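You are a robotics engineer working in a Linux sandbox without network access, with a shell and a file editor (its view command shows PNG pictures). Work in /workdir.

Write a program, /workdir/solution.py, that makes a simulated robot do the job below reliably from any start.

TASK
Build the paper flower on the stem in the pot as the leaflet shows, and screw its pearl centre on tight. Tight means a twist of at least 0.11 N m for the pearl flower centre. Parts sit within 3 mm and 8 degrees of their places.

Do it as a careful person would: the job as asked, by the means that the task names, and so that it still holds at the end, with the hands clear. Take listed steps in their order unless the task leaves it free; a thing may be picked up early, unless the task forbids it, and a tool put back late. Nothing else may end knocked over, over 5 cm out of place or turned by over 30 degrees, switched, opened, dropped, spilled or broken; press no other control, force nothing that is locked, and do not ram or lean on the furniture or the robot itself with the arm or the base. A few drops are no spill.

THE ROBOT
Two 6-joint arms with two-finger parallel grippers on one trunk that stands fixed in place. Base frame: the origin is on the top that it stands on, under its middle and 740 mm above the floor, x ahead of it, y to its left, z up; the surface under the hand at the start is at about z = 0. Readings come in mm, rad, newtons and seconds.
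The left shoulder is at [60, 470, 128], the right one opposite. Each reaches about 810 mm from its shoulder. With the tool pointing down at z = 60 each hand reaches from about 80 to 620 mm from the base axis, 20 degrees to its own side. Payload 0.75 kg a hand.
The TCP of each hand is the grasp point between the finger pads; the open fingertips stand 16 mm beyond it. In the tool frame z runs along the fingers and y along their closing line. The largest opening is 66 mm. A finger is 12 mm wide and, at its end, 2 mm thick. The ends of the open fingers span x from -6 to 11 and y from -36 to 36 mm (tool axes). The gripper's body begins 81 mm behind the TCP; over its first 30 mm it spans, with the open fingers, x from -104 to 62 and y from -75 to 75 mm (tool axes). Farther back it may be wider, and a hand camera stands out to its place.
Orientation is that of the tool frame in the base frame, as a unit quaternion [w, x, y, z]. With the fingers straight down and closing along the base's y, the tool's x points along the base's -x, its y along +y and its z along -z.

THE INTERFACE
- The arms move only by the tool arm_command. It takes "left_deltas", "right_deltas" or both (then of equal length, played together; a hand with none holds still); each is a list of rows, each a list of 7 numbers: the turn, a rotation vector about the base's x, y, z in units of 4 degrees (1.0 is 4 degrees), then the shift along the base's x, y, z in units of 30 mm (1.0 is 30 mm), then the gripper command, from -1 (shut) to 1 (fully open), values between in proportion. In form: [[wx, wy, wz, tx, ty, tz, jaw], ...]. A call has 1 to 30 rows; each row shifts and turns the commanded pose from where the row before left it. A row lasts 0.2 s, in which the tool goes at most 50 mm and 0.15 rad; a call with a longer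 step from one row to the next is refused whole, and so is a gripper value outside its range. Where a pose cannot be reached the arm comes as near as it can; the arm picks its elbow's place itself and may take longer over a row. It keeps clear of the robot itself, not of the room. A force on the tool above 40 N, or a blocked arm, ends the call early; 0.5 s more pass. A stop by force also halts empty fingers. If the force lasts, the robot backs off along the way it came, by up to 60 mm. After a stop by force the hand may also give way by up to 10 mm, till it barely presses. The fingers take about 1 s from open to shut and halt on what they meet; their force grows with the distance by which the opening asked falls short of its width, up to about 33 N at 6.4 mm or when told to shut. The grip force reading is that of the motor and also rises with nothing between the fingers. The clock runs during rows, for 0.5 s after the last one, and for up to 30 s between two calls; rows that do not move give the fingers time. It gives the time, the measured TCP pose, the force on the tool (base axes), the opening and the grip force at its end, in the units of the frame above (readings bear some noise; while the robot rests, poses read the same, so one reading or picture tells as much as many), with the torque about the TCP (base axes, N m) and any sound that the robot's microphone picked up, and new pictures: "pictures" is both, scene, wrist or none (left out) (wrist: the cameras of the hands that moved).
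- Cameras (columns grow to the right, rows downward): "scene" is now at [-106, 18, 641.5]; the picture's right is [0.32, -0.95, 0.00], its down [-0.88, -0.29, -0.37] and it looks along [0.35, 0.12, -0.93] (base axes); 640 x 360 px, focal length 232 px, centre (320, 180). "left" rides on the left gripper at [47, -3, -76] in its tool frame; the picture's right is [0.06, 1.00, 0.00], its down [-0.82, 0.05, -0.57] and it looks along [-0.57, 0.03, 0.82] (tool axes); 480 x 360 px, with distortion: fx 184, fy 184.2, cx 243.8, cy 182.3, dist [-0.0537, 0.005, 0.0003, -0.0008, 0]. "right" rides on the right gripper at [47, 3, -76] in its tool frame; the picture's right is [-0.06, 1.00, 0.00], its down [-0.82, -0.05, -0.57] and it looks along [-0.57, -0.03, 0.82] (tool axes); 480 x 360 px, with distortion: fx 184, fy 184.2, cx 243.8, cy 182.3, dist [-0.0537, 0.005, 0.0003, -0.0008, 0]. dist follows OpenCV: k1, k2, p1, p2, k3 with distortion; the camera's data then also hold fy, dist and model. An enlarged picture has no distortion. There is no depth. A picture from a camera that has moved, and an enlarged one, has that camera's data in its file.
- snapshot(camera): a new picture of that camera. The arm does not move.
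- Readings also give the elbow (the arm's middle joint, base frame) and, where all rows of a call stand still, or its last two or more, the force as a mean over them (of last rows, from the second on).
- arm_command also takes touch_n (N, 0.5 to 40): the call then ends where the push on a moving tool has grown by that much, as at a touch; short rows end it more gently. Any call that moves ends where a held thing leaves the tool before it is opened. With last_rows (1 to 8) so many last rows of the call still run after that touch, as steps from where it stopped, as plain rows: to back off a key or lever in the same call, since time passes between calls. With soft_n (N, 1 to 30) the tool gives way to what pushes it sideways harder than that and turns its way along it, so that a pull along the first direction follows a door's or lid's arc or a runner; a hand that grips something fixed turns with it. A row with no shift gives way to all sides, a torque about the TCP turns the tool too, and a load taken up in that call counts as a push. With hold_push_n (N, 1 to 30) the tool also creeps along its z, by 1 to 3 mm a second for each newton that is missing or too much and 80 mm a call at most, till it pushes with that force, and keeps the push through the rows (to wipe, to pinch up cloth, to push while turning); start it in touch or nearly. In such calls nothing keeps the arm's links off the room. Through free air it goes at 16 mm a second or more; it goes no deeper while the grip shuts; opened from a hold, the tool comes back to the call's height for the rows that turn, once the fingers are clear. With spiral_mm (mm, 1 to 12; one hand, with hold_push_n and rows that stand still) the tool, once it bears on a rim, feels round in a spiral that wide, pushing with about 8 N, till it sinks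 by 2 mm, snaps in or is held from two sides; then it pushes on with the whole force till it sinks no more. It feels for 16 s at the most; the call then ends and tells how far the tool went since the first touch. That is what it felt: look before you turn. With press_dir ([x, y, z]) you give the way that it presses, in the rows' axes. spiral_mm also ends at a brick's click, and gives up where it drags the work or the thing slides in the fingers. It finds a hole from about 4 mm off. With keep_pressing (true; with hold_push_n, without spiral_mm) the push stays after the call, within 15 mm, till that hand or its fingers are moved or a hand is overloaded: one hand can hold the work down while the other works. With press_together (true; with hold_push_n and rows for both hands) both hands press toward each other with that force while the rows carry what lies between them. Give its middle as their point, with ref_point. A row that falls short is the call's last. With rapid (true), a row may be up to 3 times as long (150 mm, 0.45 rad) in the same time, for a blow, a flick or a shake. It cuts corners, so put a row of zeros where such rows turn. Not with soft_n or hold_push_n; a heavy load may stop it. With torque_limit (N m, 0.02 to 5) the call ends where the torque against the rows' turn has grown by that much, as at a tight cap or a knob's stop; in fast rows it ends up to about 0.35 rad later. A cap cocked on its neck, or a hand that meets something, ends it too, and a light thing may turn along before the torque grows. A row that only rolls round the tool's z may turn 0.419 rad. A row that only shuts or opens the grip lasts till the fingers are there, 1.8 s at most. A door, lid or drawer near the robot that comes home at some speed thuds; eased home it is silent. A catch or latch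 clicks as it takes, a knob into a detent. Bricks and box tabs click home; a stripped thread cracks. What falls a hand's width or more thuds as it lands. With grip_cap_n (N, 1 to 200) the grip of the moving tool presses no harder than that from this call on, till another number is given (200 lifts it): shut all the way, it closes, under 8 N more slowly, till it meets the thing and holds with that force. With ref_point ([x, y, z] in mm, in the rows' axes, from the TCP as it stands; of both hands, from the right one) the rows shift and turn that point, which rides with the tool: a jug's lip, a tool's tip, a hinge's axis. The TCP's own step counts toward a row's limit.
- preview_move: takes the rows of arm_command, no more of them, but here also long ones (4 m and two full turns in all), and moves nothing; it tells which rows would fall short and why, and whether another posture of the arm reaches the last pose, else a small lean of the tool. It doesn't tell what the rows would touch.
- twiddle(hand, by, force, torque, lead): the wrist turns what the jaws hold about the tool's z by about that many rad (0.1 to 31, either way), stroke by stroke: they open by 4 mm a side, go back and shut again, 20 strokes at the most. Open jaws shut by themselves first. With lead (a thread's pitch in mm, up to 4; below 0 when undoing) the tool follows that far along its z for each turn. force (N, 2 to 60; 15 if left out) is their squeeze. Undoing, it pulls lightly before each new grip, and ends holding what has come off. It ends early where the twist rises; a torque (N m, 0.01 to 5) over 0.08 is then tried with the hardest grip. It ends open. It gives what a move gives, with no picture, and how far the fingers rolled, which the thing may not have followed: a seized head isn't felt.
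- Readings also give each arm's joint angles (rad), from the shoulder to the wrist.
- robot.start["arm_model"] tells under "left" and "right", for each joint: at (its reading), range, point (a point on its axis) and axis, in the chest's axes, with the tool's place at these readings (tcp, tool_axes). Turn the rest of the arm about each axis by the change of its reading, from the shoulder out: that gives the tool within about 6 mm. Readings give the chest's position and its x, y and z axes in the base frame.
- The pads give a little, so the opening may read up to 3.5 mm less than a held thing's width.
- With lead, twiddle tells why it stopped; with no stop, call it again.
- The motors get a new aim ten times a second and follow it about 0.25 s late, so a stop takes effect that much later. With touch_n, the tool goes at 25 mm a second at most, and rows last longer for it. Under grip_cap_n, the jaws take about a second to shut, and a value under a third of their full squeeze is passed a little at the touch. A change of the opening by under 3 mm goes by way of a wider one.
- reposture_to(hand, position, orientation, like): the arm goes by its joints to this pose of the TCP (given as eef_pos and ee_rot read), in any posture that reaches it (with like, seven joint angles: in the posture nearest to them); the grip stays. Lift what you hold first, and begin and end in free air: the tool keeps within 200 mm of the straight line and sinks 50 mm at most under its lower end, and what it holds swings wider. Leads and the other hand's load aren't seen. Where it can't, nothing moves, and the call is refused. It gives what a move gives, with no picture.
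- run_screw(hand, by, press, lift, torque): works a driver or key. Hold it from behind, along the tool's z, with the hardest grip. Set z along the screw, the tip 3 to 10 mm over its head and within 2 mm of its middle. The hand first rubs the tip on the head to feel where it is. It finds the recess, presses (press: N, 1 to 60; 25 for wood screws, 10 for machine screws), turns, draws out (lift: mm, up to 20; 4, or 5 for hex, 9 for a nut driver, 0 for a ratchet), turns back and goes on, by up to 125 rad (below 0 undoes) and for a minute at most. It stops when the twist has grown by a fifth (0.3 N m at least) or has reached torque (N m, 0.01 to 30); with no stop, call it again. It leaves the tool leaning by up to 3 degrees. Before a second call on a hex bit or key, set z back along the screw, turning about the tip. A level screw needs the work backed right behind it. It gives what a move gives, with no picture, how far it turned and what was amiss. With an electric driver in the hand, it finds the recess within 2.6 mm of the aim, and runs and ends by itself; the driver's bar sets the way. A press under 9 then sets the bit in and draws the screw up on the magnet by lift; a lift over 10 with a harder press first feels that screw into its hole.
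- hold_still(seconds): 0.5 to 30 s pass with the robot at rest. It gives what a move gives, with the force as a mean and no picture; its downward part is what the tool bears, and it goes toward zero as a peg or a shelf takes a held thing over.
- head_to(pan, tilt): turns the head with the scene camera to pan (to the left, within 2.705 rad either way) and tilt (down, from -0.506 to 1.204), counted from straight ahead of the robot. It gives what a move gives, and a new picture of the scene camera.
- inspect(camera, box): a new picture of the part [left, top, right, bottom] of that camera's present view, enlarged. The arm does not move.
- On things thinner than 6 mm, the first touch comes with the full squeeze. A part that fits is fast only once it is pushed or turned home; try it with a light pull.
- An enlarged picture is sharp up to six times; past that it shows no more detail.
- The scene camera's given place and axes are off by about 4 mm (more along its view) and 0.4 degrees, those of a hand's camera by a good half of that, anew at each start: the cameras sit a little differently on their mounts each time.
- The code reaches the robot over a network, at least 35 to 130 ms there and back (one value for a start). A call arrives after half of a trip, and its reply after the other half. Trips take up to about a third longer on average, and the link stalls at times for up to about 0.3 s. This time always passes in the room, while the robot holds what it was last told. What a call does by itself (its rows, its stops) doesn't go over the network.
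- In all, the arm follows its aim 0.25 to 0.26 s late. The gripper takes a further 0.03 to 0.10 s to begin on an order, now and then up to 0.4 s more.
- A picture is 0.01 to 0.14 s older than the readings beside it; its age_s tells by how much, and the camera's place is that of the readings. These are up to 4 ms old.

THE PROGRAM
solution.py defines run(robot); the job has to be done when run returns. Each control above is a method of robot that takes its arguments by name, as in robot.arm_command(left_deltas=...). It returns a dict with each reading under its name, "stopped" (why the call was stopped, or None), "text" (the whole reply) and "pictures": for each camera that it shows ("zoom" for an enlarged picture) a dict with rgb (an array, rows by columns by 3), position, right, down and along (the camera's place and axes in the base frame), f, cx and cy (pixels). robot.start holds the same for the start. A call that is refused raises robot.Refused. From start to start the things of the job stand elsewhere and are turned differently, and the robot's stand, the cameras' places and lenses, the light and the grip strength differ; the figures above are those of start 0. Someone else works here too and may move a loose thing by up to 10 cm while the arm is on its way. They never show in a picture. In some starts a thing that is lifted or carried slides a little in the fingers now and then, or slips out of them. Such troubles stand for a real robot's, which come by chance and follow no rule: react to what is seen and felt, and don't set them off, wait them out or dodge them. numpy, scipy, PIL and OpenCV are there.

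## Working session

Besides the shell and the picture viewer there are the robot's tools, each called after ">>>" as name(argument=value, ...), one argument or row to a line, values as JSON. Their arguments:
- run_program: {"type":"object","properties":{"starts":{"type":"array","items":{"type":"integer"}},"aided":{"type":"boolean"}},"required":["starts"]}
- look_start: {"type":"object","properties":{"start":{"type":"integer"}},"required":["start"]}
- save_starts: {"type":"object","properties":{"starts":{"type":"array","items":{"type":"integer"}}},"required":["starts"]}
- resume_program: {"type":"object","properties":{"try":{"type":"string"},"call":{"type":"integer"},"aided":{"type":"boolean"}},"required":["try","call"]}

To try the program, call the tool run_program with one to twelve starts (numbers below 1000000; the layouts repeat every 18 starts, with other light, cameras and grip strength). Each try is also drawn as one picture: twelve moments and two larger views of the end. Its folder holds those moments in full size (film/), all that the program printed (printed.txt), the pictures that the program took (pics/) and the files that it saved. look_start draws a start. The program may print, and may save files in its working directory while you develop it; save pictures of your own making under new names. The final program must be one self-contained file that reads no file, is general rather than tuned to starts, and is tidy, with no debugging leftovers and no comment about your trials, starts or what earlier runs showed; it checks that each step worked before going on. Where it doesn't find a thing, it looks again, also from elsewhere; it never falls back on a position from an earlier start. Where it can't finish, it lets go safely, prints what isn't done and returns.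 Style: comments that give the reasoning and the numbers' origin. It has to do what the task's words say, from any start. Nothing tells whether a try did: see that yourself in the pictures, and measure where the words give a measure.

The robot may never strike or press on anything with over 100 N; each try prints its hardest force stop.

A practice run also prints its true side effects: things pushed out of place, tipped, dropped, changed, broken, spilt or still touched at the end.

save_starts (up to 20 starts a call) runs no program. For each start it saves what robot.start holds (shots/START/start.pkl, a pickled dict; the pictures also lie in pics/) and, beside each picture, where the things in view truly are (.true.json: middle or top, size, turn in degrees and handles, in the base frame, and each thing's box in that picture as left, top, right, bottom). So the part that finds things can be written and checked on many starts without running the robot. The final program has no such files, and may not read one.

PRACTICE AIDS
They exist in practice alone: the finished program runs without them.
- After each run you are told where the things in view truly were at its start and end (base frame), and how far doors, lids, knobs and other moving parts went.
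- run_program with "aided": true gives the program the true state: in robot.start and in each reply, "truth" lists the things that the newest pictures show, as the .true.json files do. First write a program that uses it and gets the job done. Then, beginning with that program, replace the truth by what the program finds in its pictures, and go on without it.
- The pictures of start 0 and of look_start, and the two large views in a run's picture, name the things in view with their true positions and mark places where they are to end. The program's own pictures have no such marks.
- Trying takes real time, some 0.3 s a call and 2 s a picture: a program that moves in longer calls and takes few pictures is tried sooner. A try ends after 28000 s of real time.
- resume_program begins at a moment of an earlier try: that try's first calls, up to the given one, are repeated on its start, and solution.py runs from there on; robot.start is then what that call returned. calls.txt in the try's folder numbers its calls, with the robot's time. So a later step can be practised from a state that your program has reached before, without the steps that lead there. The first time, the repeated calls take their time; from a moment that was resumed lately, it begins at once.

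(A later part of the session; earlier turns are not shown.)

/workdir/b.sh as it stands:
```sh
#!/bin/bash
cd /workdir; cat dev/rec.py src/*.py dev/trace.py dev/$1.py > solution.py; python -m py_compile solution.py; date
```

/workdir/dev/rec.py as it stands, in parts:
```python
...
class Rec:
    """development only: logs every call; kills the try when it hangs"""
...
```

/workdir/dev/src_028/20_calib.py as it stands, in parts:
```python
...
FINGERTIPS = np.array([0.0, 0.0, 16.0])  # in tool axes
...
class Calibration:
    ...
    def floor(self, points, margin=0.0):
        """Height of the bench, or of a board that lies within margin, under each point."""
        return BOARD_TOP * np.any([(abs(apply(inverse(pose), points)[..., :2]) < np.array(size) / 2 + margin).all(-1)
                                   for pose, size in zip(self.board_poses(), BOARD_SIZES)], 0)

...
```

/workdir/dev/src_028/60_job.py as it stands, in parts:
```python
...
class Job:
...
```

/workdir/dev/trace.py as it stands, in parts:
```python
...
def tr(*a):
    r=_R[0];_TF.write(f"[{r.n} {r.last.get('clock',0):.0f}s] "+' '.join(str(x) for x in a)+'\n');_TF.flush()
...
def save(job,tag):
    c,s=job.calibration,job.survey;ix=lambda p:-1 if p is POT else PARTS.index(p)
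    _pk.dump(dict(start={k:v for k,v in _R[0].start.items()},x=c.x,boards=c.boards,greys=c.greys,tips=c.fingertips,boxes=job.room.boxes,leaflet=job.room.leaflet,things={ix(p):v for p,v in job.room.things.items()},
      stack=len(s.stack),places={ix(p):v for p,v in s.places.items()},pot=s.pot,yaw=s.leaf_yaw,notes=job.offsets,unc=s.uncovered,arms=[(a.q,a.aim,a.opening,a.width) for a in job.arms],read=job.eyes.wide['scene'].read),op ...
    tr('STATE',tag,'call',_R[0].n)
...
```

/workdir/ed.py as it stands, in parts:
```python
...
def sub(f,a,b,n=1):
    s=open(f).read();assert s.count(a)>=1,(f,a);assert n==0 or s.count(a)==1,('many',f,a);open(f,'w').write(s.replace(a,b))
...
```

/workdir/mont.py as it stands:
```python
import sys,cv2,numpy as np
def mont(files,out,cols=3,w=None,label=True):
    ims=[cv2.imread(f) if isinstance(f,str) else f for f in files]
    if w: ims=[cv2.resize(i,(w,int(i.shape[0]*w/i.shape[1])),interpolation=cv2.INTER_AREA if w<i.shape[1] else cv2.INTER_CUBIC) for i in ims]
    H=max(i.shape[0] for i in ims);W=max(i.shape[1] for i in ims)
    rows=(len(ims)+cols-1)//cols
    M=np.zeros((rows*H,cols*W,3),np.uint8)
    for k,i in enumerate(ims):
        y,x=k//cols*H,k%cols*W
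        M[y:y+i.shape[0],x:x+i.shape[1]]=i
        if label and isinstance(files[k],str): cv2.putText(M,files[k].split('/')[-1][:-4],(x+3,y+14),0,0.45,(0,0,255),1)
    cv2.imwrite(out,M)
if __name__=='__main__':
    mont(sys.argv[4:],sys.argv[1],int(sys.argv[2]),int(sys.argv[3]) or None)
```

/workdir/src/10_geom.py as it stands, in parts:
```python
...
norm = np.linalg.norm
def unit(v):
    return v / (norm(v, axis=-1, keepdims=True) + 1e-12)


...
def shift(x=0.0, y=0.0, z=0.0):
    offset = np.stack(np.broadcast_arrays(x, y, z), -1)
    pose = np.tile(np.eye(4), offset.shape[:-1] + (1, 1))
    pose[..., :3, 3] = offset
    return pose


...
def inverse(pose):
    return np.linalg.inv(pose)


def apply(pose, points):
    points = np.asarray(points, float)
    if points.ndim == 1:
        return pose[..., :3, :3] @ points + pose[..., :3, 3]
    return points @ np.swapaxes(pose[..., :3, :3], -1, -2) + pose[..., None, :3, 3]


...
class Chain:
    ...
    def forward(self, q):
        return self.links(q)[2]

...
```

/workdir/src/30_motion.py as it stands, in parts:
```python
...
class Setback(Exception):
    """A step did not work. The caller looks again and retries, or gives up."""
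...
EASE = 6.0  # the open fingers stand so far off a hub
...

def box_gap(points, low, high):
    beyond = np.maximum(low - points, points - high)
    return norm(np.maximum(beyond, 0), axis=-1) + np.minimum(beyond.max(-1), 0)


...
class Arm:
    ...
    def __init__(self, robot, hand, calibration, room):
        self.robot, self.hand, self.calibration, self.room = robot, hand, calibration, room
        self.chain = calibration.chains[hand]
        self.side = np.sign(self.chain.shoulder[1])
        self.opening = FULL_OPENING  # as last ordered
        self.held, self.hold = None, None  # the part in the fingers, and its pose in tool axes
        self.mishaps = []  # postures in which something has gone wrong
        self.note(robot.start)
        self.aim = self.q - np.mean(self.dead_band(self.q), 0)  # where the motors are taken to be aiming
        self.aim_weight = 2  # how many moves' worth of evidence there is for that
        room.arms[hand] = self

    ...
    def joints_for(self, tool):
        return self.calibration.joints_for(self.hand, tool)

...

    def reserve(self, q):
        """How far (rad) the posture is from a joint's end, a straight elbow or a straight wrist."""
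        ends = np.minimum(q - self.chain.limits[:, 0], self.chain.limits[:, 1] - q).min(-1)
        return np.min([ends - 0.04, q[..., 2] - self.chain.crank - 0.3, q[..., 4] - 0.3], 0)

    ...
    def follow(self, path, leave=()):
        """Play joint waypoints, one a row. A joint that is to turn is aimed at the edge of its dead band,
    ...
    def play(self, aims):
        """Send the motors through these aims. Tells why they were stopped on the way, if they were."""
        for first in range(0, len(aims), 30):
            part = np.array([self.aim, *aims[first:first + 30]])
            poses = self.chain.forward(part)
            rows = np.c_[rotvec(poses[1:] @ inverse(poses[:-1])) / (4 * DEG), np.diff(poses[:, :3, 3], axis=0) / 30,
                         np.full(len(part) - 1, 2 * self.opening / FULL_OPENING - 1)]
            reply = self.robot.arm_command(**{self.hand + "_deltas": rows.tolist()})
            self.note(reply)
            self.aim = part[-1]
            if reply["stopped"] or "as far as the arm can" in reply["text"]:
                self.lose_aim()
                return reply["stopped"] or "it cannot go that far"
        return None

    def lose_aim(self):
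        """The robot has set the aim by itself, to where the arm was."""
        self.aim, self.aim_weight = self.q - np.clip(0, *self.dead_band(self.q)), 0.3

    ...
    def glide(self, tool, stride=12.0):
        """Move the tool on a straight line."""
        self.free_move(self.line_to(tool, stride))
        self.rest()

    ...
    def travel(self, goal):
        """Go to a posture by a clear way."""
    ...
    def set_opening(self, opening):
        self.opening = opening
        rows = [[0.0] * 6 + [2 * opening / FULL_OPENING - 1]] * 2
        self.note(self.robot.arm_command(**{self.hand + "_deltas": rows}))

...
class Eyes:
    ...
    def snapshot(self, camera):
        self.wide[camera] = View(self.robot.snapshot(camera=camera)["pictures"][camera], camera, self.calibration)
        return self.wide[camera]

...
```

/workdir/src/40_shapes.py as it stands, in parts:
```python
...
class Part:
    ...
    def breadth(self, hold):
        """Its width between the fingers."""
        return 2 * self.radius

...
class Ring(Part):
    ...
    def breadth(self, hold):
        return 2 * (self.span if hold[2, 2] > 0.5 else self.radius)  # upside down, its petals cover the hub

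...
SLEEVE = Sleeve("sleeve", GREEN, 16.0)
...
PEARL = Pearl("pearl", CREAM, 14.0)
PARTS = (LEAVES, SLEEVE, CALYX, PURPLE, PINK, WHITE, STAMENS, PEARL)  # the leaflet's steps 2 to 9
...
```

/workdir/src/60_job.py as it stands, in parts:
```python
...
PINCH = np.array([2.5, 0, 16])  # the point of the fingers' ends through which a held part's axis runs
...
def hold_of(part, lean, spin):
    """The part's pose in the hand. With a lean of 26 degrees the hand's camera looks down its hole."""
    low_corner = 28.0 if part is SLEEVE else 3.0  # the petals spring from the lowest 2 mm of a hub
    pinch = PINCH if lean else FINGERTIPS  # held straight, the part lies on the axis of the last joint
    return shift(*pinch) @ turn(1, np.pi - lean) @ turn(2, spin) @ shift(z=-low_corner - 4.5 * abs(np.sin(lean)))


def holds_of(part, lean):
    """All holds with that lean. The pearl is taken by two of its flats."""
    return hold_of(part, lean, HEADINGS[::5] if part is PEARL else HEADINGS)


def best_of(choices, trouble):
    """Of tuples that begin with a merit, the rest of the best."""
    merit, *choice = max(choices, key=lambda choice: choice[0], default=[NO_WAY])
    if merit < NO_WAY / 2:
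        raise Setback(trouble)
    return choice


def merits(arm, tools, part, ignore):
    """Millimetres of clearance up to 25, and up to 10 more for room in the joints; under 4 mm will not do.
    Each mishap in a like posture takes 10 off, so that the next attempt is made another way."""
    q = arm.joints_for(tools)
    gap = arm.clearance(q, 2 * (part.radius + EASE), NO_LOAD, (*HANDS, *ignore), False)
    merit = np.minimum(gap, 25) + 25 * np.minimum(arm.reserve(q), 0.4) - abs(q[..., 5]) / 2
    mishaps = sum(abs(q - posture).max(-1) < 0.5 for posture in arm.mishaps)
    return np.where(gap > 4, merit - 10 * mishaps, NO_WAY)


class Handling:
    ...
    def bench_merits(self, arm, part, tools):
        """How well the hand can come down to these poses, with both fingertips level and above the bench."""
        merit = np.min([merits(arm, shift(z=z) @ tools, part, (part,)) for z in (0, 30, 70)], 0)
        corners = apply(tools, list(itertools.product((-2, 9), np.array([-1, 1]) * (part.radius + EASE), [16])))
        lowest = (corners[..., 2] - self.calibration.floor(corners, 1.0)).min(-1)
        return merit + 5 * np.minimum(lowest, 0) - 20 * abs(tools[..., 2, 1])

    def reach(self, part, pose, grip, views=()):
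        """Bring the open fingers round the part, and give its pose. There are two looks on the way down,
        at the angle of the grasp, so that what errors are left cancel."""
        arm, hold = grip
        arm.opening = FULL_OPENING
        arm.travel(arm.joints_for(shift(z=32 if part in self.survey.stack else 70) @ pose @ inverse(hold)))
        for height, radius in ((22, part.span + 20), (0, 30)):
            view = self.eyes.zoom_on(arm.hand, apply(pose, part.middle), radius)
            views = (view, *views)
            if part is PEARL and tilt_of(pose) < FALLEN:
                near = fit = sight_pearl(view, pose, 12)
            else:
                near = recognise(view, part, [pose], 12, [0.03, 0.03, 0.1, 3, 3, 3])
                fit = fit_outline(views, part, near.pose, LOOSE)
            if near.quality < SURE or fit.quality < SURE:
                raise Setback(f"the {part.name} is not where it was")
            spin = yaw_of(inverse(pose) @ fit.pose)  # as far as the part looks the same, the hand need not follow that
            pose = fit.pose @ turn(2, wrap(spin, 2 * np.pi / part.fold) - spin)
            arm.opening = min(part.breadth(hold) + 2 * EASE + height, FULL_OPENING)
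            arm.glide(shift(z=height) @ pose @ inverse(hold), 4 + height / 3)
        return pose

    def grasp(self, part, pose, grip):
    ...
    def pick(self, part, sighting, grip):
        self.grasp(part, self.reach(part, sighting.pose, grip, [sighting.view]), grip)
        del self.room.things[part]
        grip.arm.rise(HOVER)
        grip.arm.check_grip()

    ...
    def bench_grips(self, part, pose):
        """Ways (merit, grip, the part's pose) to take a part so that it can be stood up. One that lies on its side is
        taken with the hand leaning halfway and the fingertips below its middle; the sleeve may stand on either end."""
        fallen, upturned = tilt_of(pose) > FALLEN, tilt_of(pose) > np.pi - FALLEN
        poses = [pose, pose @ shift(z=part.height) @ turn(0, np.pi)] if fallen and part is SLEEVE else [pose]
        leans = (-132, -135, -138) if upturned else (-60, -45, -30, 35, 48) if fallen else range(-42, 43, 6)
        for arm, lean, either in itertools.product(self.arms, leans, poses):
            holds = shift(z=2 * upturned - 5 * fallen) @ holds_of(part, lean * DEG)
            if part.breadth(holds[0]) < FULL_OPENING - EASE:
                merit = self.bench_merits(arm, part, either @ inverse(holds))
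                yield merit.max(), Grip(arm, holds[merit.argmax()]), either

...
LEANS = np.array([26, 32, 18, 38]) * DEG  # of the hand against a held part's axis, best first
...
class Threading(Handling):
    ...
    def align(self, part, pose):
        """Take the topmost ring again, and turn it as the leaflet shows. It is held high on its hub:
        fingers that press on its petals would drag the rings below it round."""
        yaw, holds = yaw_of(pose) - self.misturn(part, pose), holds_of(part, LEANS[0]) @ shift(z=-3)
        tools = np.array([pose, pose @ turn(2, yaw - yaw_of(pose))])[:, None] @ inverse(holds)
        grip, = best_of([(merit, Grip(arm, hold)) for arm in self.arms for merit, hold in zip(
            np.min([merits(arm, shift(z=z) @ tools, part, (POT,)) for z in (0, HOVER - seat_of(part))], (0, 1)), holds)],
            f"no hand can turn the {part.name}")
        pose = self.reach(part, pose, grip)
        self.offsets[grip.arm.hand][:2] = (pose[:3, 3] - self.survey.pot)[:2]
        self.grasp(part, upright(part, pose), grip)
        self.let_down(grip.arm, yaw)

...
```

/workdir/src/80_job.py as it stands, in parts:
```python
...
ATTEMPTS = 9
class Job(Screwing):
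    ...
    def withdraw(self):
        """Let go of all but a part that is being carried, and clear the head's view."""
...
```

```bash
cd /workdir && grep -A16 "choose_grip stamen" runs/039_start24/trace.txt | cut -c1-200;  grep -E "stamen ring q|sight_held" runs/038_start22/trace.txt | cut -c1-200
```

```text
[321 0s] choose_grip stamen ring left [ 0.3  0.  20.5] lean 26.0 side 0.0 spin 162.0
[323 0s]   rec left stamen ring q0.82 [155.2  34.9   1. ] ax[0.5 0.6] tilt 0.8 yaw 39.1 o091
[323 0s]   fit 2 left stamen ring q0.89 [155.1  34.9  -1.5] ax[1.3 0.6] tilt 1.4 yaw 49.8 o092
[325 485s] glide left to [148.2  29.4  39. ] miss [-1.6  0.2 -0.3] F[0.0, -2.6, -0.5]
[326 0s]   rec left stamen ring q0.85 [154.9  35.2   0.9] ax[ 2.2 -0.5] tilt 2.2 yaw 23.2 o093
[326 0s]   fit 3 left stamen ring q0.84 [155.2  34.9   0.2] ax[1.4 0.8] tilt 1.6 yaw 42.1 o094
[328 489s] glide left to [147.6  30.5  18.7] miss [-0.8 -1.7  2. ] F[0.5, 0.6, -1.9]
[333 494s] feed False -0.7,-1.7,-191/0 -0.1,-1.8,-191/2 -0.1,-0.8,-190/4 -0.0,0.3,-191/3 -0.0,0.3,-191/3 -0.0,0.7,-191/0
[333 494s] settle miss [-0.   0.7  2. ]
[339 500s] feed False -0.0,0.7,-191/3 0.0,0.3,-190/3 0.0,0.5,-191/2 0.0,0.5,-191/3 0.4,-0.5,-191/3 0.4,-0.7,-191/3 0.4,-0.7,-191/0
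[339 500s] settle miss [ 0.4 -0.7  1.9]
[340 501s] set_opening 0 -> 22.7 29.7N
[340 501s] grasp [-0.6 -0.  22.1] lean 26.7 side 0.3 spin 161.7 w22.7
[344 0s] sight_held q0.84 [-0.3 -0.2 25.9] lean 25.0 side -0.2 spin 161.7 o095
[346 513s] glide left to [373.1  14.3 229.6] miss [ 0.3  0.9 -0.4] F[0.1, -2.1, -1.2]
[348 0s] sight_held q0.86 [-0.5  0.2 25.7] lean 24.4 side -0.7 spin 161.7 o096
[348 0s]   tip [382.2   8.6   0. ] moved [-0.3 -0.6  0. ] hub-tip [0.2 1.4 7.7]
[7 0s]   rec scene stamen ring q0.15 [203.1 201.8   3.5] ax[19.3  9.5] tilt 22.1 yaw 19.2 o004
[12 0s]   rec scene stamen ring q1.00 [318.9 382.5  17.9] ax[ 0.4 -0.3] tilt 179.5 yaw 131.5 o005
[14 0s]   rec scene stamen ring q0.99 [319.  382.5  17.8] ax[ 0.4 -0.3] tilt 179.5 yaw 117.0 o007
[16 0s]   rec left stamen ring q0.95 [319.5 381.8  16.1] ax[-0.4 -0.6] tilt 179.2 yaw -50.3 o008
[16 0s]   fit 2 left stamen ring q0.97 [319.5 381.8  16.4] ax[ 0.2 -0.4] tilt 179.5 yaw 58.6 o009
[19 0s]   rec left stamen ring q0.91 [319.6 381.5  16.5] ax[-0.6 -0.3] tilt 179.4 yaw -97.4 o010
[19 0s]   fit 3 left stamen ring q0.96 [319.5 381.6  16.2] ax[-0.1 -0.5] tilt 179.5 yaw -15.2 o011
[36 0s]   rec scene stamen ring q0.99 [ 201.8 -218.4    6.5] ax[1.  0.1] tilt 1.0 yaw 6.4 o012
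[39 0s]   rec right stamen ring q0.93 [ 203.5 -217.2    7.2] ax[1.4 1.6] tilt 2.1 yaw 13.7 o013
[39 0s]   fit 2 right stamen ring q0.68 [ 203.6 -216.9    6.2] ax[0.3 0.5] tilt 0.6 yaw 32.7 o014
[42 0s]   rec right stamen ring q0.86 [ 203.3 -216.7    7.1] ax[1.8 1.5] tilt 2.3 yaw 8.2 o015
[42 0s]   fit 3 right stamen ring q0.72 [ 203.4 -216.7    0.8] ax[1.1 0.6] tilt 1.2 yaw 8.3 o016
[61 0s] sight_held q0.75 [ 0.1  0.3 24.5] lean 25.6 side 1.4 spin -179.4 o017
[65 0s] sight_held q0.80 [ 0.1  0.6 24.5] lean 25.1 side 0.9 spin -179.4 o018
[68 0s] sight_held q0.81 [ 0.3  0.9 23.9] lean 25.2 side -0.2 spin -179.4 o019
[87 0s]   rec scene stamen ring q0.78 [269.2 -19.9 176.4] ax[0.2 0.1] tilt 0.2 yaw 24.7 o022
```

```bash
cd /workdir && ./py mont.py m.png 3 480 runs/039_start24/o09{1,3,5}.jpg runs/038_start22/o0{08,10,12}.jpg
```

```text
(no output)
```

View /workdir/m.png

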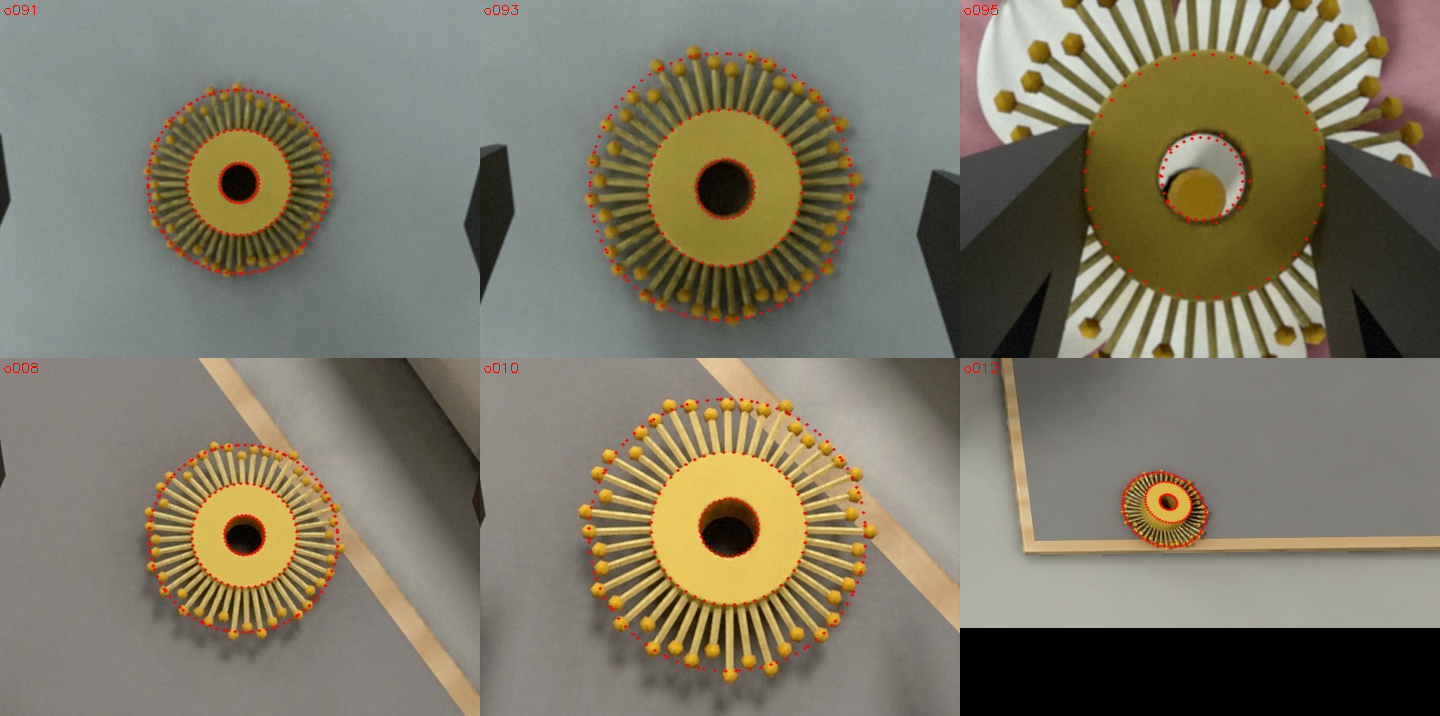

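```bash
cd /workdir && cat ed.py && cp -r src dev/src_039 && cat > e_.py <<'E'
from ed import *
f='src/30_motion.py'
sub(f,'''        self.mishaps = []  # postures in which something has gone wrong
''','''        self.mishaps = []  # postures in which something has gone wrong
        self.berth = 121.0  # the robot refuses to aim a fingertip within 118 mm of the middle of the arm's foot
''')
sub(f,'''    def reserve(self, q):
''','''    def way_out(self, tool, opening):
        """The shift that this pose needs for the fingertips, where the motors take them to be, to keep their berth."""
        tips = (apply(self.chain.forward(self.joints_for(tool)), tip_corners(opening)) - self.chain.shoulder) * [1, 1, 0]
        return unit(tips.mean(-2)) * np.maximum(self.berth - norm(tips, axis=-1).min(-1, keepdims=True), 0)

    def reserve(self, q):
''')
sub(f,'''            if reply["stopped"] or "as far as the arm can" in reply["text"]:
                self.lose_aim()
''','''            if reply["stopped"] or "as far as the arm can" in reply["text"]:
                self.lose_aim()
                self.berth += 2 * (norm((self.tool[:3, 3] - self.chain.shoulder)[:2]) < self.berth + 30)
''')
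sub(f,'''def box_gap(''','''def tip_corners(opening):
    return list(itertools.product((-2, 9), (-opening / 2, opening / 2), FINGERTIPS[2:]))


def box_gap(''')
f='src/60_job.py'
sub(f,'''    low_corner = 28.0 if part is SLEEVE else 3.0  # the petals spring from the lowest 2 mm of a hub
''','''    low_corner = {SLEEVE: 28.0, PEARL: 3.0}.get(part, 1.0)  # a hub is held all the way down to its petals
''')
sub(f,'''    Each mishap in a like posture takes 10 off, so that the next attempt is made another way."""''','''    Each mishap in a like posture takes up to 10 off, so that the next attempt is made another way."""''')
sub(f,'''sum(abs(q - posture).max(-1) < 0.5 for posture in arm.mishaps)''','''sum(np.exp(-2 * norm(q - posture, axis=-1)) for posture in arm.mishaps)''')
sub(f,'''        corners = apply(tools, list(itertools.product((-2, 9), np.array([-1, 1]) * (part.radius + EASE), [16])))
        lowest = (corners[..., 2] - self.calibration.floor(corners, 1.0)).min(-1)
        return merit + 5 * np.minimum(lowest, 0) - 20 * abs(tools[..., 2, 1])
''','''        opening = 2 * (part.radius + EASE)
        corners = apply(tools, tip_corners(opening))
        too_low = np.maximum(self.calibration.floor(corners, 1.0) - corners[..., 2] - 2, 0).max(-1)
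        return merit - 5 * too_low - norm(arm.way_out(tools, opening), axis=-1) - 20 * abs(tools[..., 2, 1])
''')
sub(f,'''def best_of(''','''def tool_round(part, pose, grip, height=0.0):
    """The tool's pose at that height over its grip on the part, or as near to that as the robot allows."""
    tool = shift(z=height) @ pose @ inverse(grip.hold)
    return shift(*grip.arm.way_out(tool, 2 * part.radius)) @ tool


def best_of(''')
sub(f,'''arm.travel(arm.joints_for(shift(z=32 if part in self.survey.stack else 70) @ pose @ inverse(hold)))
        for height, radius in ((22, part.span + 20), (0, 30)):''','''arm.travel(arm.joints_for(tool_round(part, pose, grip, 32 if part in self.survey.stack else 70)))
        for height, radius in ((22, part.span + 20), (4 * isinstance(part, Ring), 30)):''')
sub(f,'''arm.glide(shift(z=height) @ pose @ inverse(hold), 4 + height / 3)''','''arm.glide(tool_round(part, pose, grip, height), 4 + height / 3)''')
sub(f,'''        arm, hold = grip
        target = apply(pose @ inverse(hold), PINCH)
        if norm(apply(arm.tool, PINCH) - target) > 4:
            arm.glide(pose @ inverse(hold), 4)
''','''        arm, tool = grip.arm, tool_round(part, pose, grip)
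        target = apply(tool, PINCH)
        miss = apply(arm.tool, PINCH) - target
        if norm(miss[:2]) > 4 or miss[2] < -3:
            arm.glide(tool, 4)
''')
sub(f,'''        self.grasp(part, self.reach(part, sighting.pose, grip, [sighting.view]), grip)
''','''        pose = self.reach(part, sighting.pose, grip, [sighting.view])
        if isinstance(part, Ring):  # next to the hub, its petals let the fingers go deepest
            grip.arm.set_opening(part.breadth(grip.hold) + 4)
        self.grasp(part, pose, grip)
''')
sub(f,'''holds_of(part, LEANS[0]) @ shift(z=-3)''','''holds_of(part, LEANS[0]) @ shift(z=-5)''')
sub(f,'''range(-42, 43, 6)''','''range(-54, 43, 6)''')
E
./py e_.py; ./py dev/grips.py | cut -c1-330
```

```text
import os
os.chdir('/workdir')
def sub(f,a,b,n=1):
    s=open(f).read();assert s.count(a)>=1,(f,a);assert n==0 or s.count(a)==1,('many',f,a);open(f,'w').write(s.replace(a,b))
def cut(f,a,b,new):
    "replace from the start of a up to the start of b (None: the end)"
    s=open(f).read();i=s.index(a);j=len(s) if b is None else s.index(b,i+1);open(f,'w').write(s[:i]+new+s[j:])
0 leaf r26 22/34 | slee r26 29/34 | caly r26 22/34 | purp l26 29/34 | pink l26 28/34 | whit r26 28/34 | stam l26 29/34 | pear r-18 25/35 | W l  -18.0 150
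1 leaf r26 28/34 | slee l26 34/34 | caly r26 29/34 | purp l26 28/34 | pink l26 28/34 | whit r26 22/34 | stam r26 22/34 | pear r-10 26/35 | W r  0.0 s 336
2 leaf r26 28/31 | slee l26 34/30 | caly r26 22/31 | purp l26 28/33 | pink l26 28/33 | whit r26 28/31 | stam l26 28/33 | pear l-26 23/35 | W l  -34.0 120
3 leaf r26 28/34 | slee l26 34/34 | caly r26 28/34 | purp l26 29/34 | pink l26 28/34 | whit r26 29/34 | stam l26 22/34 | pear r-10 26/35 | W l  0.0 s 336
4 leaf r26 28/34 | slee r26 33/34 | caly r26 22/34 | purp l26 28/34 | pink l26 28/34 | whit r26 29/34 | stam l26 28/34 | pear r-18 15/35 | W r  0.0 s 336
5 leaf r26 29/34 | slee r26 35/34 | caly r26 22/34 | purp l26 29/34 | pink l26 28/34 | whit l26 22/34 | stam l26 22/34 | pear r-10 32/35 | W r  -10.0 174
6 leaf r26 28/32 | slee l26 34/32 | caly r26 28/32 | purp l26 28/34 | pink l26 28/34 | whit l26 22/34 | stam l26 22/34 | pear r-26 29/35 | W l  -34.0 126
7 leaf r26 22/34 | slee l26 34/34 | caly r26 28/34 | purp l26 29/34 | pink l26 22/34 | whit l26 21/34 | stam r26 22/34 | pear r-10 25/34 | W l  0.0 s 336
8 leaf r26 29/34 | slee r26 34/33 | caly r26 22/34 | purp l26 28/34 | pink l26 22/34 | whit r26 22/34 | stam l26 29/34 | pear r-18 25/31 | W r  -34.0 132
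9 leaf r26 28/32 | slee l26 35/31 | caly r26 28/32 | purp l26 28/34 | pink l26 22/33 | whit r26 22/32 | stam l26 28/34 | pear r-26 29/34 | W l  -34.0 120
10 leaf r26 28/34 | slee r26 34/34 | caly r26 22/34 | purp l26 28/31 | pink l26 29/31 | whit r26 28/34 | stam r26 17/34 | pear r-26 19/35 | W r  0.0 s 336
11 EARLY pearl right lean 12.0 side 0.0 spin -30.0 26.0 [ 330. -200.    6.] | leaf r26 28/34 | slee l26 35/34 | caly r26 22/34 | purp l26 28/34 | pink l26 28/34 | whit r26 22/34 | stam l26 29/34 | pear r-10 32/35 | W r  0.0 s 330
12 leaf r26 28/34 | slee l26 35/34 | caly r26 28/34 | purp l26 29/34 | pink l26 23/34 | whit r26 23/34 | stam l26 23/34 | pearl ASIDE [-0.12  0.   20.55] lean 30.0 side 0.0 spin -60.0 22.443610569630593 | W l  0.0 s 330
13 leaf r26 28/34 | slee l26 34/34 | caly r26 22/34 | purp l26 29/34 | pink l26 29/34 | whit r26 29/34 | stam l26 22/34 | pearl ASIDE [-0.12  0.   20.55] lean 30.0 side 0.0 spin -30.0 29.414276856373192 | W l  0.0 s 336
14 leaf r26 29/34 | slee l26 35/30 | caly r26 23/34 | purp l26 28/33 | pink l26 28/33 | whit r26 22/34 | stam l26 28/33 | pear r0 32/35 | W r  0.0 s 336
15 leaf r26 28/34 | sleeve ASIDE [23.25  0.   39.05] lean -42.0 side 0.0 spin 78.0 22.60336347023895 | caly r26 29/34 | purp l38 25/29 | pink r26 27/34 | whit r26 28/34 | stam r32 20/34 | pear r-10 26/35 | W r  0.0 s 336
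16 leaf r26 22/34 | slee l26 17/34 | caly r26 28/34 | purp l26 28/34 | pink l26 23/34 | whit l26 17/34 | stam l26 22/34 | pear r-18 31/35 | W l  -18.0 162
17 leaf r26 22/34 | slee l26 34/32 | caly r26 22/34 | purp l26 28/34 | pink l26 29/34 | whit r26 29/34 | stam l26 21/34 | pear r-10 25/35 | W r  0.0 s 336
```

```bash
cd /workdir && cat > e_.py <<'E'
from ed import *
f='src/60_job.py'
sub(f,''' - corners[..., 2] - 2, 0)''',''' - corners[..., 2], 0)''')
sub(f,'''shift(z=2 * upturned - 5 * fallen)''','''shift(z=-5 * fallen)''')
E
./py e_.py; cat > dev/drop.py <<'E'
_run=run
def _all(job):
    job.eyes.snapshot('scene')
    return '; '.join(f"{t['name'].split()[0][:4]}{t['name'].split()[1][:2]}{t['centre']} t{t.get('tilt')}" for t in _R[0].last.get('truth',[]) if 'shirt' not in t['name'] and 'board' not in t['name'] and 'leaflet' not in t['name'])
def arm_drops(robot,which,lo=0,hi=1,times=1):
    rng=np.random.default_rng(int(abs(robot.start['left_eef_pos'][0])*1000)+int(_tm.time()));done=[]
    bts=Job.bring_to_stem
    def w(s,arm):
        p=arm.held
        if done.count(p)>=times or PARTS.index(p) not in which: return bts(s,arm)
        done.append(p);fm=arm.free_move
        def fm2(path):
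            sh=rng.uniform(lo,hi);k=max(int(sh*len(path)),1);del arm.free_move
            fm(path[:k]);arm.opening=2*p.radius+6;arm.follow(path[min(k,len(path)-1):k+3]);arm.set_opening(0)
            tr('DROP',p.name,f'{sh:.2f}',(arm.tool@arm.hold)[:3,3],'pot',s.survey.pot)
            s.withdraw();tr('LANDED',_all(s));save(s,f'd{PARTS.index(p)}{done.count(p)}')
            raise Setback('dropped on purpose')
        arm.free_move=fm2
        return bts(s,arm)
    Job.bring_to_stem=w
def run(robot):
    robot=_R[0]=Rec(robot,3000);arm_drops(robot,range(8),0,0.75)
    Job.screw_on=lambda s:None
    global ATTEMPTS;ATTEMPTS=4
    _run(robot)
E
./b.sh drop
```

```text
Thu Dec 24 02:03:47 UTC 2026
```

>>> run_program(
  starts=[48,39,40,41,46,47],
  aided=true,
)

```text
start 48: the program ran to its end; ended at 638 s after 504 calls; force stops 0; side effects: fl middle is still touched; picture: runs/042_start48/film.png
truly, at the start (base frame, mm): weighted flower pot middle [266.0, 9.0, 99.0], turned -91.0 degrees; green paper leaf pair middle [416.0, -126.0, 18.0], turned 27.0 degrees; green stem sleeve middle [274.0, 352.0, 29.0], turned -162.0 degrees; teal paper calyx middle [391.0, -366.0, 12.0], turned 32.0 degrees; large purple petal ring middle [366.0, 170.0, 21.0], turned -92.0 degrees; pink petal ring middle [111.0, 240.0, 12.0], turned 166.0 degrees; small white petal ring middle [105.0, -133.0, 7.0], turned 119.0 degrees; yellow stamen ring middle [90.0, 130.0, 6.0], turned -158.0 degrees; pearl flower centre middle [125.0, -364.0, 12.0], turned 15.0 degrees; leaf board middle [350.0, -244.0, 3.0], turned -87.0 degrees; petal board middle [352.0, 260.0, 3.0], turned -92.0 degrees; flower leaflet middle [625.0, -2.0, 133.0], turned -91.0 degrees
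truly, at the end (base frame, mm): weighted flower pot middle [271.0, 40.0, 99.0], turned -90.0 degrees; green paper leaf pair middle [270.0, 41.0, 82.0], turned 58.0 degrees; green stem sleeve middle [271.0, 40.0, 105.0], turned 177.0 degrees; large purple petal ring middle [271.0, 40.0, 154.0], turned -90.0 degrees; pink petal ring middle [168.0, 55.0, 12.0], turned -42.0 degrees; small white petal ring middle [105.0, -133.0, 7.0], turned 119.0 degrees; yellow stamen ring middle [90.0, 130.0, 6.0], turned -158.0 degrees; orange t-shirt middle [297.0, 537.0, 40.0], its own corners (two of the hem, then the upper outer ends) [[378.0, 556.0, 11.0], [298.0, 570.0, 6.0], [224.0, 604.0, 6.0], [329.0, 459.0, 11.0]], the middle of its top edge [217.0, 499.0, 16.0], 19% lying open; petal board middle [352.0, 260.0, 3.0], turned -92.0 degrees; t-shirt tray middle [383.0, 543.0, 23.0], turned -90.0 degrees; blue t-shirt middle [467.0, 549.0, 34.0], its own corners (two of the hem, then the upper outer ends) [[514.0, 572.0, 6.0], [501.0, 512.0, 5.0], [480.0, 470.0, 5.0], [436.0, 579.0, 5.0]], the middle of its top edge [480.0, 493.0, 33.0], 19% lying open; leaf board middle [350.0, -244.0, 3.0], turned -87.0 degrees
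Setback: dropped on purpose.
Setback: dropped on purpose.
Setback: dropped on purpose.
Setback: dropped on purpose.
Setback: the stem does not show through the purple ring.
Setback: dropped on purpose.
Setback: no clear way for the right arm.
Setback: no clear way for the right arm.
Setback: no clear way for the right arm.
Giving up: 4 attempts have failed.
Not done: the pink ring is not on the stem.
Not done: the white ring is not on the stem.
Not done: the stamen ring is not on the stem.
Not done: the pearl is not on the stem.
Not done: the pearl is not screwed tight.
The hands are not clear yet: no clear way for the right arm.
The hands are not clear yet: no clear way for the right arm.
The hands are not clear yet: no clear way for the right arm.

start 39: the program ran to its end; ended at 1158 s after 955 calls; force stops 0; side effects: none; picture: runs/042_start39/film.png
truly, at the start (base frame, mm): weighted flower pot middle [187.0, 22.0, 99.0], turned 15.0 degrees; green paper leaf pair middle [479.0, -307.0, 18.0], turned 160.0 degrees; green stem sleeve middle [543.0, 306.0, 23.0], turned 176.0 degrees; teal paper calyx middle [439.0, -180.0, 12.0], turned -93.0 degrees; large purple petal ring middle [204.0, 231.0, 21.0], turned 144.0 degrees; pink petal ring middle [412.0, 149.0, 18.0], turned -78.0 degrees; small white petal ring middle [222.0, -261.0, 13.0], turned 105.0 degrees; yellow stamen ring middle [314.0, 7.0, 6.0], turned 135.0 degrees; pearl flower centre middle [135.0, -146.0, 12.0], turned 5.0 degrees; leaf board middle [345.0, -226.0, 3.0], turned -90.0 degrees; petal board middle [343.0, 265.0, 3.0], turned -90.0 degrees; flower leaflet middle [625.0, -32.0, 133.0], turned -90.0 degrees; orange t-shirt middle [297.0, 537.0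, 40.0], its own corners (two of the hem, then the upper outer ends) [[378.0, 557.0, 11.0], [298.0, 570.0, 6.0], [224.0, 604.0, 6.0], [329.0, 459.0, 11.0]], the middle of its top edge [217.0, 499.0, 16.0], 19% lying open
truly, at the end (base frame, mm): weighted flower pot middle [187.0, 22.0, 99.0], turned 16.0 degrees; green paper leaf pair middle [186.0, 21.0, 82.0], turned 179.0 degrees; large purple petal ring middle [187.0, 23.0, 154.0], turned -34.0 degrees; pink petal ring middle [186.0, 21.0, 162.0], turned -120.0 degrees; small white petal ring middle [185.0, 24.0, 170.0], turned 144.0 degrees; yellow stamen ring middle [186.0, 21.0, 181.0], turned -97.0 degrees; pearl flower centre middle [187.0, 22.0, 207.0], turned -170.0 degrees; orange t-shirt middle [297.0, 537.0, 40.0], its own corners (two of the hem, then the upper outer ends) [[378.0, 557.0, 11.0], [298.0, 570.0, 6.0], [224.0, 604.0, 6.0], [329.0, 459.0, 11.0]], the middle of its top edge [217.0, 499.0, 16.0], 19% lying open; t-shirt tray middle [383.0, 543.0, 23.0], turned -90.0 degrees; blue t-shirt middle [467.0, 549.0, 34.0], its own corners (two of the hem, then the upper outer ends) [[514.0, 572.0, 6.0], [501.0, 512.0, 5.0], [479.0, 470.0, 5.0], [436.0, 579.0, 5.0]], the middle of its top edge [480.0, 493.0, 33.0], 19% lying open; petal board middle [344.0, 265.0, 3.0], turned -90.0 degrees; leaf board middle [344.0, -226.0, 3.0], turned -90.0 degrees
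Setback: dropped on purpose.
Setback: dropped on purpose.
Setback: dropped on purpose.
Setback: dropped on purpose.
Setback: the stem does not show through the purple ring.
Setback: dropped on purpose.
Setback: the stem does not show through the pink ring.
Setback: dropped on purpose.
Setback: dropped on purpose.
Setback: dropped on purpose.
Done: all eight parts are on the stem, and the pearl is tight.

start 40: the program ran to its end; ended at 282 s after 241 calls; force stops 0; side effects: none; picture: runs/042_start40/film.png
truly, at the start (base frame, mm): weighted flower pot middle [266.0, -14.0, 99.0], turned -176.0 degrees; green paper leaf pair middle [427.0, -214.0, 18.0], turned 65.0 degrees; green stem sleeve middle [398.0, -23.0, 23.0], turned -47.0 degrees; teal paper calyx middle [151.0, -312.0, 8.0], turned 91.0 degrees; large purple petal ring middle [406.0, 331.0, 21.0], turned 92.0 degrees; pink petal ring middle [245.0, 330.0, 18.0], turned -88.0 degrees; small white petal ring middle [304.0, -293.0, 13.0], turned 156.0 degrees; yellow stamen ring middle [203.0, 215.0, 11.0], turned -26.0 degrees; pearl flower centre middle [137.0, -19.0, 12.0], turned 3.0 degrees; leaf board middle [324.0, -263.0, 3.0], turned -89.0 degrees; petal board middle [349.0, 264.0, 3.0], turned -88.0 degrees; flower leaflet middle [623.0, -27.0, 133.0], turned -93.0 degrees
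truly, at the end (base frame, mm): weighted flower pot middle [266.0, -14.0, 99.0], turned -176.0 degrees; green paper leaf pair middle [265.0, -15.0, 82.0], turned -179.0 degrees; green stem sleeve middle [409.0, 14.0, 10.0], turned -66.0 degrees; teal paper calyx middle [151.0, -312.0, 8.0], turned 91.0 degrees; large purple petal ring middle [406.0, 331.0, 21.0], turned 92.0 degrees; pink petal ring middle [245.0, 330.0, 18.0], turned -88.0 degrees; small white petal ring middle [304.0, -294.0, 13.0], turned 156.0 degrees; yellow stamen ring middle [203.0, 215.0, 11.0], turned -26.0 degrees; pearl flower centre middle [137.0, -19.0, 12.0], turned 3.0 degrees; orange t-shirt middle [297.0, 537.0, 40.0], its own corners (two of the hem, then the upper outer ends) [[378.0, 556.0, 11.0], [298.0, 570.0, 6.0], [224.0, 604.0, 6.0], [329.0, 459.0, 11.0]], the middle of its top edge [217.0, 499.0, 16.0], 19% lying open; t-shirt tray middle [383.0, 543.0, 23.0], turned -90.0 degrees; blue t-shirt middle [467.0, 549.0, 34.0], its own corners (two of the hem, then the upper outer ends) [[514.0, 572.0, 6.0], [501.0, 512.0, 5.0], [480.0, 470.0, 5.0], [436.0, 579.0, 5.0]], the middle of its top edge [480.0, 493.0, 33.0], 19% lying open; leaf board middle [324.0, -263.0, 3.0], turned -89.0 degrees; petal board middle [349.0, 264.0, 3.0], turned -88.0 degrees
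Setback: dropped on purpose.
Setback: dropped on purpose.
Setback: no hand can take the sleeve as it lies.
Setback: no hand can take the sleeve as it lies.
Setback: no hand can take the sleeve as it lies.
Giving up: 4 attempts have failed.
Not done: the sleeve is not on the stem.
Not done: the calyx is not on the stem.
Not done: the purple ring is not on the stem.
Not done: the pink ring is not on the stem.
Not done: the white ring is not on the stem.
Not done: the stamen ring is not on the stem.
Not done: the pearl is not on the stem.
Not done: the pearl is not screwed tight.

start 41: the program ran to its end; ended at 318 s after 196 calls; force stops 0; side effects: none; picture: runs/042_start41/film.png
truly, at the start (base frame, mm): weighted flower pot middle [259.0, -2.0, 99.0], turned 88.0 degrees; green paper leaf pair middle [332.0, -314.0, 18.0], turned -167.0 degrees; green stem sleeve middle [352.0, -115.0, 29.0], turned -91.0 degrees; teal paper calyx middle [46.0, -245.0, 6.0], turned 121.0 degrees; large purple petal ring middle [445.0, 309.0, 21.0], turned 38.0 degrees; pink petal ring middle [212.0, 299.0, 18.0], turned -18.0 degrees; small white petal ring middle [437.0, 7.0, 7.0], turned -75.0 degrees; yellow stamen ring middle [152.0, 187.0, 6.0], turned 154.0 degrees; pearl flower centre middle [329.0, -225.0, 18.0], turned -73.0 degrees; leaf board middle [330.0, -219.0, 3.0], turned -90.0 degrees; petal board middle [343.0, 265.0, 3.0], turned -90.0 degrees; flower leaflet middle [625.0, -18.0, 133.0], turned -92.0 degrees
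truly, at the end (base frame, mm): weighted flower pot middle [259.0, -2.0, 99.0], turned 88.0 degrees; green paper leaf pair middle [299.0, -52.0, 14.0], turned -131.0 degrees; green stem sleeve middle [352.0, -115.0, 29.0], turned -91.0 degrees; teal paper calyx middle [46.0, -245.0, 6.0], turned 121.0 degrees; large purple petal ring middle [445.0, 309.0, 21.0], turned 38.0 degrees; pink petal ring middle [212.0, 299.0, 18.0], turned -18.0 degrees; small white petal ring middle [437.0, 7.0, 7.0], turned -75.0 degrees; yellow stamen ring middle [152.0, 187.0, 6.0], turned 154.0 degrees; pearl flower centre middle [329.0, -225.0, 18.0], turned -73.0 degrees; orange t-shirt middle [297.0, 537.0, 40.0], its own corners (two of the hem, then the upper outer ends) [[378.0, 557.0, 11.0], [298.0, 570.0, 6.0], [224.0, 604.0, 6.0], [329.0, 459.0, 11.0]], the middle of its top edge [217.0, 499.0, 16.0], 19% lying open; t-shirt tray middle [383.0, 543.0, 23.0], turned -90.0 degrees; blue t-shirt middle [467.0, 549.0, 34.0], its own corners (two of the hem, then the upper outer ends) [[514.0, 572.0, 6.0], [501.0, 512.0, 5.0], [479.0, 470.0, 5.0], [436.0, 579.0, 5.0]], the middle of its top edge [480.0, 493.0, 33.0], 19% lying open; petal board middle [343.0, 265.0, 3.0], turned -90.0 degrees; leaf board middle [330.0, -219.0, 3.0], turned -90.0 degrees
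Setback: dropped on purpose.
Setback: no hand can take the leaf pair as it lies.
Setback: the leaf pair is nowhere to be seen.
Setback: no hand can take the leaf pair as it lies.
Giving up: 4 attempts have failed.
Not done: the leaf pair is not on the stem.
Not done: the sleeve is not on the stem.
Not done: the calyx is not on the stem.
Not done: the purple ring is not on the stem.
Not done: the pink ring is not on the stem.
Not done: the white ring is not on the stem.
Not done: the stamen ring is not on the stem.
Not done: the pearl is not on the stem.
Not done: the pearl is not screwed tight.

start 46: the program ran to its end; ended at 157 s after 140 calls; force stops 0; side effects: none; picture: runs/042_start46/film.png
truly, at the start (base frame, mm): weighted flower pot middle [284.0, -74.0, 99.0], turned -90.0 degrees; green paper leaf pair middle [470.0, -262.0, 18.0], turned -92.0 degrees; green stem sleeve middle [255.0, 116.0, 29.0], turned -98.0 degrees; teal paper calyx middle [108.0, -185.0, 6.0], turned 53.0 degrees; large purple petal ring middle [422.0, 120.0, 21.0], turned -102.0 degrees; pink petal ring middle [245.0, 258.0, 18.0], turned -39.0 degrees; small white petal ring middle [277.0, -242.0, 13.0], turned 65.0 degrees; yellow stamen ring middle [108.0, -73.0, 6.0], turned -116.0 degrees; pearl flower centre middle [408.0, -107.0, 12.0], turned -122.0 degrees; petal board middle [343.0, 165.0, 3.0], turned -90.0 degrees; leaf board middle [330.0, -352.0, 3.0], turned -92.0 degrees; flower leaflet middle [626.0, -112.0, 133.0], turned -88.0 degrees; orange t-shirt middle [297.0, 437.0, 40.0], its own corners (two of the hem, then the upper outer ends) [[378.0, 456.0, 11.0], [298.0, 470.0, 6.0], [224.0, 504.0, 6.0], [329.0, 359.0, 11.0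]], the middle of its top edge [217.0, 399.0, 16.0], 19% lying open; t-shirt tray middle [383.0, 443.0, 23.0], turned -90.0 degrees; blue t-shirt middle [467.0, 449.0, 34.0], its own corners (two of the hem, then the upper outer ends) [[514.0, 472.0, 6.0], [501.0, 412.0, 5.0], [480.0, 370.0, 5.0], [436.0, 479.0, 5.0]], the middle of its top edge [480.0, 393.0, 33.0], 19% lying open
truly, at the end (base frame, mm): weighted flower pot middle [284.0, -74.0, 99.0], turned -90.0 degrees; green paper leaf pair middle [303.0, -99.0, 82.0], turned -177.0 degrees; green stem sleeve middle [255.0, 116.0, 29.0], turned -98.0 degrees; teal paper calyx middle [108.0, -185.0, 6.0], turned 53.0 degrees; large purple petal ring middle [422.0, 120.0, 21.0], turned -102.0 degrees; pink petal ring middle [245.0, 258.0, 18.0], turned -39.0 degrees; small white petal ring middle [279.0, -242.0, 13.0], turned 65.0 degrees; yellow stamen ring middle [108.0, -73.0, 6.0], turned -116.0 degrees; pearl flower centre middle [408.0, -107.0, 12.0], turned -122.0 degrees; orange t-shirt middle [297.0, 437.0, 40.0], its own corners (two of the hem, then the upper outer ends) [[378.0, 456.0, 11.0], [298.0, 470.0, 6.0], [224.0, 504.0, 6.0], [329.0, 359.0, 11.0]], the middle of its top edge [217.0, 399.0, 16.0], 19% lying open; t-shirt tray middle [383.0, 443.0, 23.0], turned -90.0 degrees; leaf board middle [331.0, -352.0, 3.0], turned -92.0 degrees; blue t-shirt middle [467.0, 449.0, 34.0], its own corners (two of the hem, then the upper outer ends) [[514.0, 472.0, 6.0], [501.0, 412.0, 5.0], [480.0, 370.0, 5.0], [436.0, 479.0, 5.0]], the middle of its top edge [480.0, 393.0, 33.0], 19% lying open; petal board middle [343.0, 165.0, 3.0], turned -90.0 degrees
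Setback: dropped on purpose.
Setback: no hand can take the leaf pair as it lies.
Setback: no hand can take the leaf pair as it lies.
Setback: no hand can take the leaf pair as it lies.
Giving up: 4 attempts have failed.
Not done: the leaf pair is not on the stem.
Not done: the sleeve is not on the stem.
Not done: the calyx is not on the stem.
Not done: the purple ring is not on the stem.
Not done: the pink ring is not on the stem.
Not done: the white ring is not on the stem.
Not done: the stamen ring is not on the stem.
Not done: the pearl is not on the stem.
Not done: the pearl is not screwed tight.

start 47: the program ran to its end; ended at 247 s after 207 calls; force stops 0; side effects: none; picture: runs/042_start47/film.png
truly, at the start (base frame, mm): weighted flower pot middle [249.0, -2.0, 99.0], turned 177.0 degrees; green paper leaf pair middle [166.0, -134.0, 17.0], turned -17.0 degrees; green stem sleeve middle [334.0, 295.0, 29.0], turned -116.0 degrees; teal paper calyx middle [34.0, -316.0, 6.0], turned -76.0 degrees; large purple petal ring middle [456.0, 331.0, 21.0], turned 126.0 degrees; pink petal ring middle [195.0, 338.0, 18.0], turned -98.0 degrees; small white petal ring middle [432.0, -1.0, 7.0], turned -55.0 degrees; yellow stamen ring middle [308.0, 371.0, 12.0], turned -165.0 degrees; pearl flower centre middle [91.0, -4.0, 12.0], turned 126.0 degrees; leaf board middle [291.0, -271.0, 3.0], turned -104.0 degrees; petal board middle [314.0, 274.0, 3.0], turned -91.0 degrees; orange t-shirt middle [297.0, 537.0, 40.0], its own corners (two of the hem, then the upper outer ends) [[378.0, 556.0, 11.0], [298.0, 570.0, 6.0], [224.0, 604.0, 6.0], [329.0, 459.0, 11.0]], the middle of its top edge [217.0, 499.0, 16.0], 19% lying open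; t-shirt tray middle [383.0, 543.0, 23.0], turned -90.0 degrees; blue t-shirt middle [467.0, 549.0, 34.0], its own corners (two of the hem, then the upper outer ends) [[514.0, 572.0, 6.0], [501.0, 512.0, 5.0], [480.0, 470.0, 5.0], [436.0, 579.0, 5.0]], the middle of its top edge [480.0, 493.0, 33.0], 19% lying open
truly, at the end (base frame, mm): weighted flower pot middle [327.0, 60.0, 99.0], turned -179.0 degrees; green paper leaf pair middle [326.0, 60.0, 82.0], turned 132.0 degrees; green stem sleeve middle [349.0, 141.0, 29.0], turned -104.0 degrees; teal paper calyx middle [34.0, -316.0, 6.0], turned -76.0 degrees; large purple petal ring middle [456.0, 331.0, 21.0], turned 126.0 degrees; pink petal ring middle [195.0, 338.0, 18.0], turned -98.0 degrees; small white petal ring middle [432.0, -1.0, 7.0], turned -55.0 degrees; yellow stamen ring middle [308.0, 371.0, 12.0], turned -165.0 degrees; pearl flower centre middle [91.0, -4.0, 12.0], turned 126.0 degrees; orange t-shirt middle [297.0, 537.0, 40.0], its own corners (two of the hem, then the upper outer ends) [[378.0, 556.0, 11.0], [298.0, 570.0, 6.0], [224.0, 604.0, 6.0], [329.0, 459.0, 11.0]], the middle of its top edge [217.0, 499.0, 16.0], 19% lying open; t-shirt tray middle [383.0, 543.0, 23.0], turned -90.0 degrees; blue t-shirt middle [467.0, 549.0, 34.0], its own corners (two of the hem, then the upper outer ends) [[514.0, 572.0, 6.0], [501.0, 512.0, 5.0], [480.0, 470.0, 5.0], [436.0, 579.0, 5.0]], the middle of its top edge [480.0, 493.0, 33.0], 19% lying open; leaf board middle [291.0, -271.0, 3.0], turned -104.0 degrees; petal board middle [314.0, 274.0, 3.0], turned -91.0 degrees
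Setback: dropped on purpose.
Setback: dropped on purpose.
Setback: no hand can take the sleeve as it lies.
Setback: no hand can take the sleeve as it lies.
Setback: no hand can take the sleeve as it lies.
Giving up: 4 attempts have failed.
Not done: the sleeve is not on the stem.
Not done: the calyx is not on the stem.
Not done: the purple ring is not on the stem.
Not done: the pink ring is not on the stem.
Not done: the white ring is not on the stem.
Not done: the stamen ring is not on the stem.
Not done: the pearl is not on the stem.
Not done: the pearl is not screwed tight.
```

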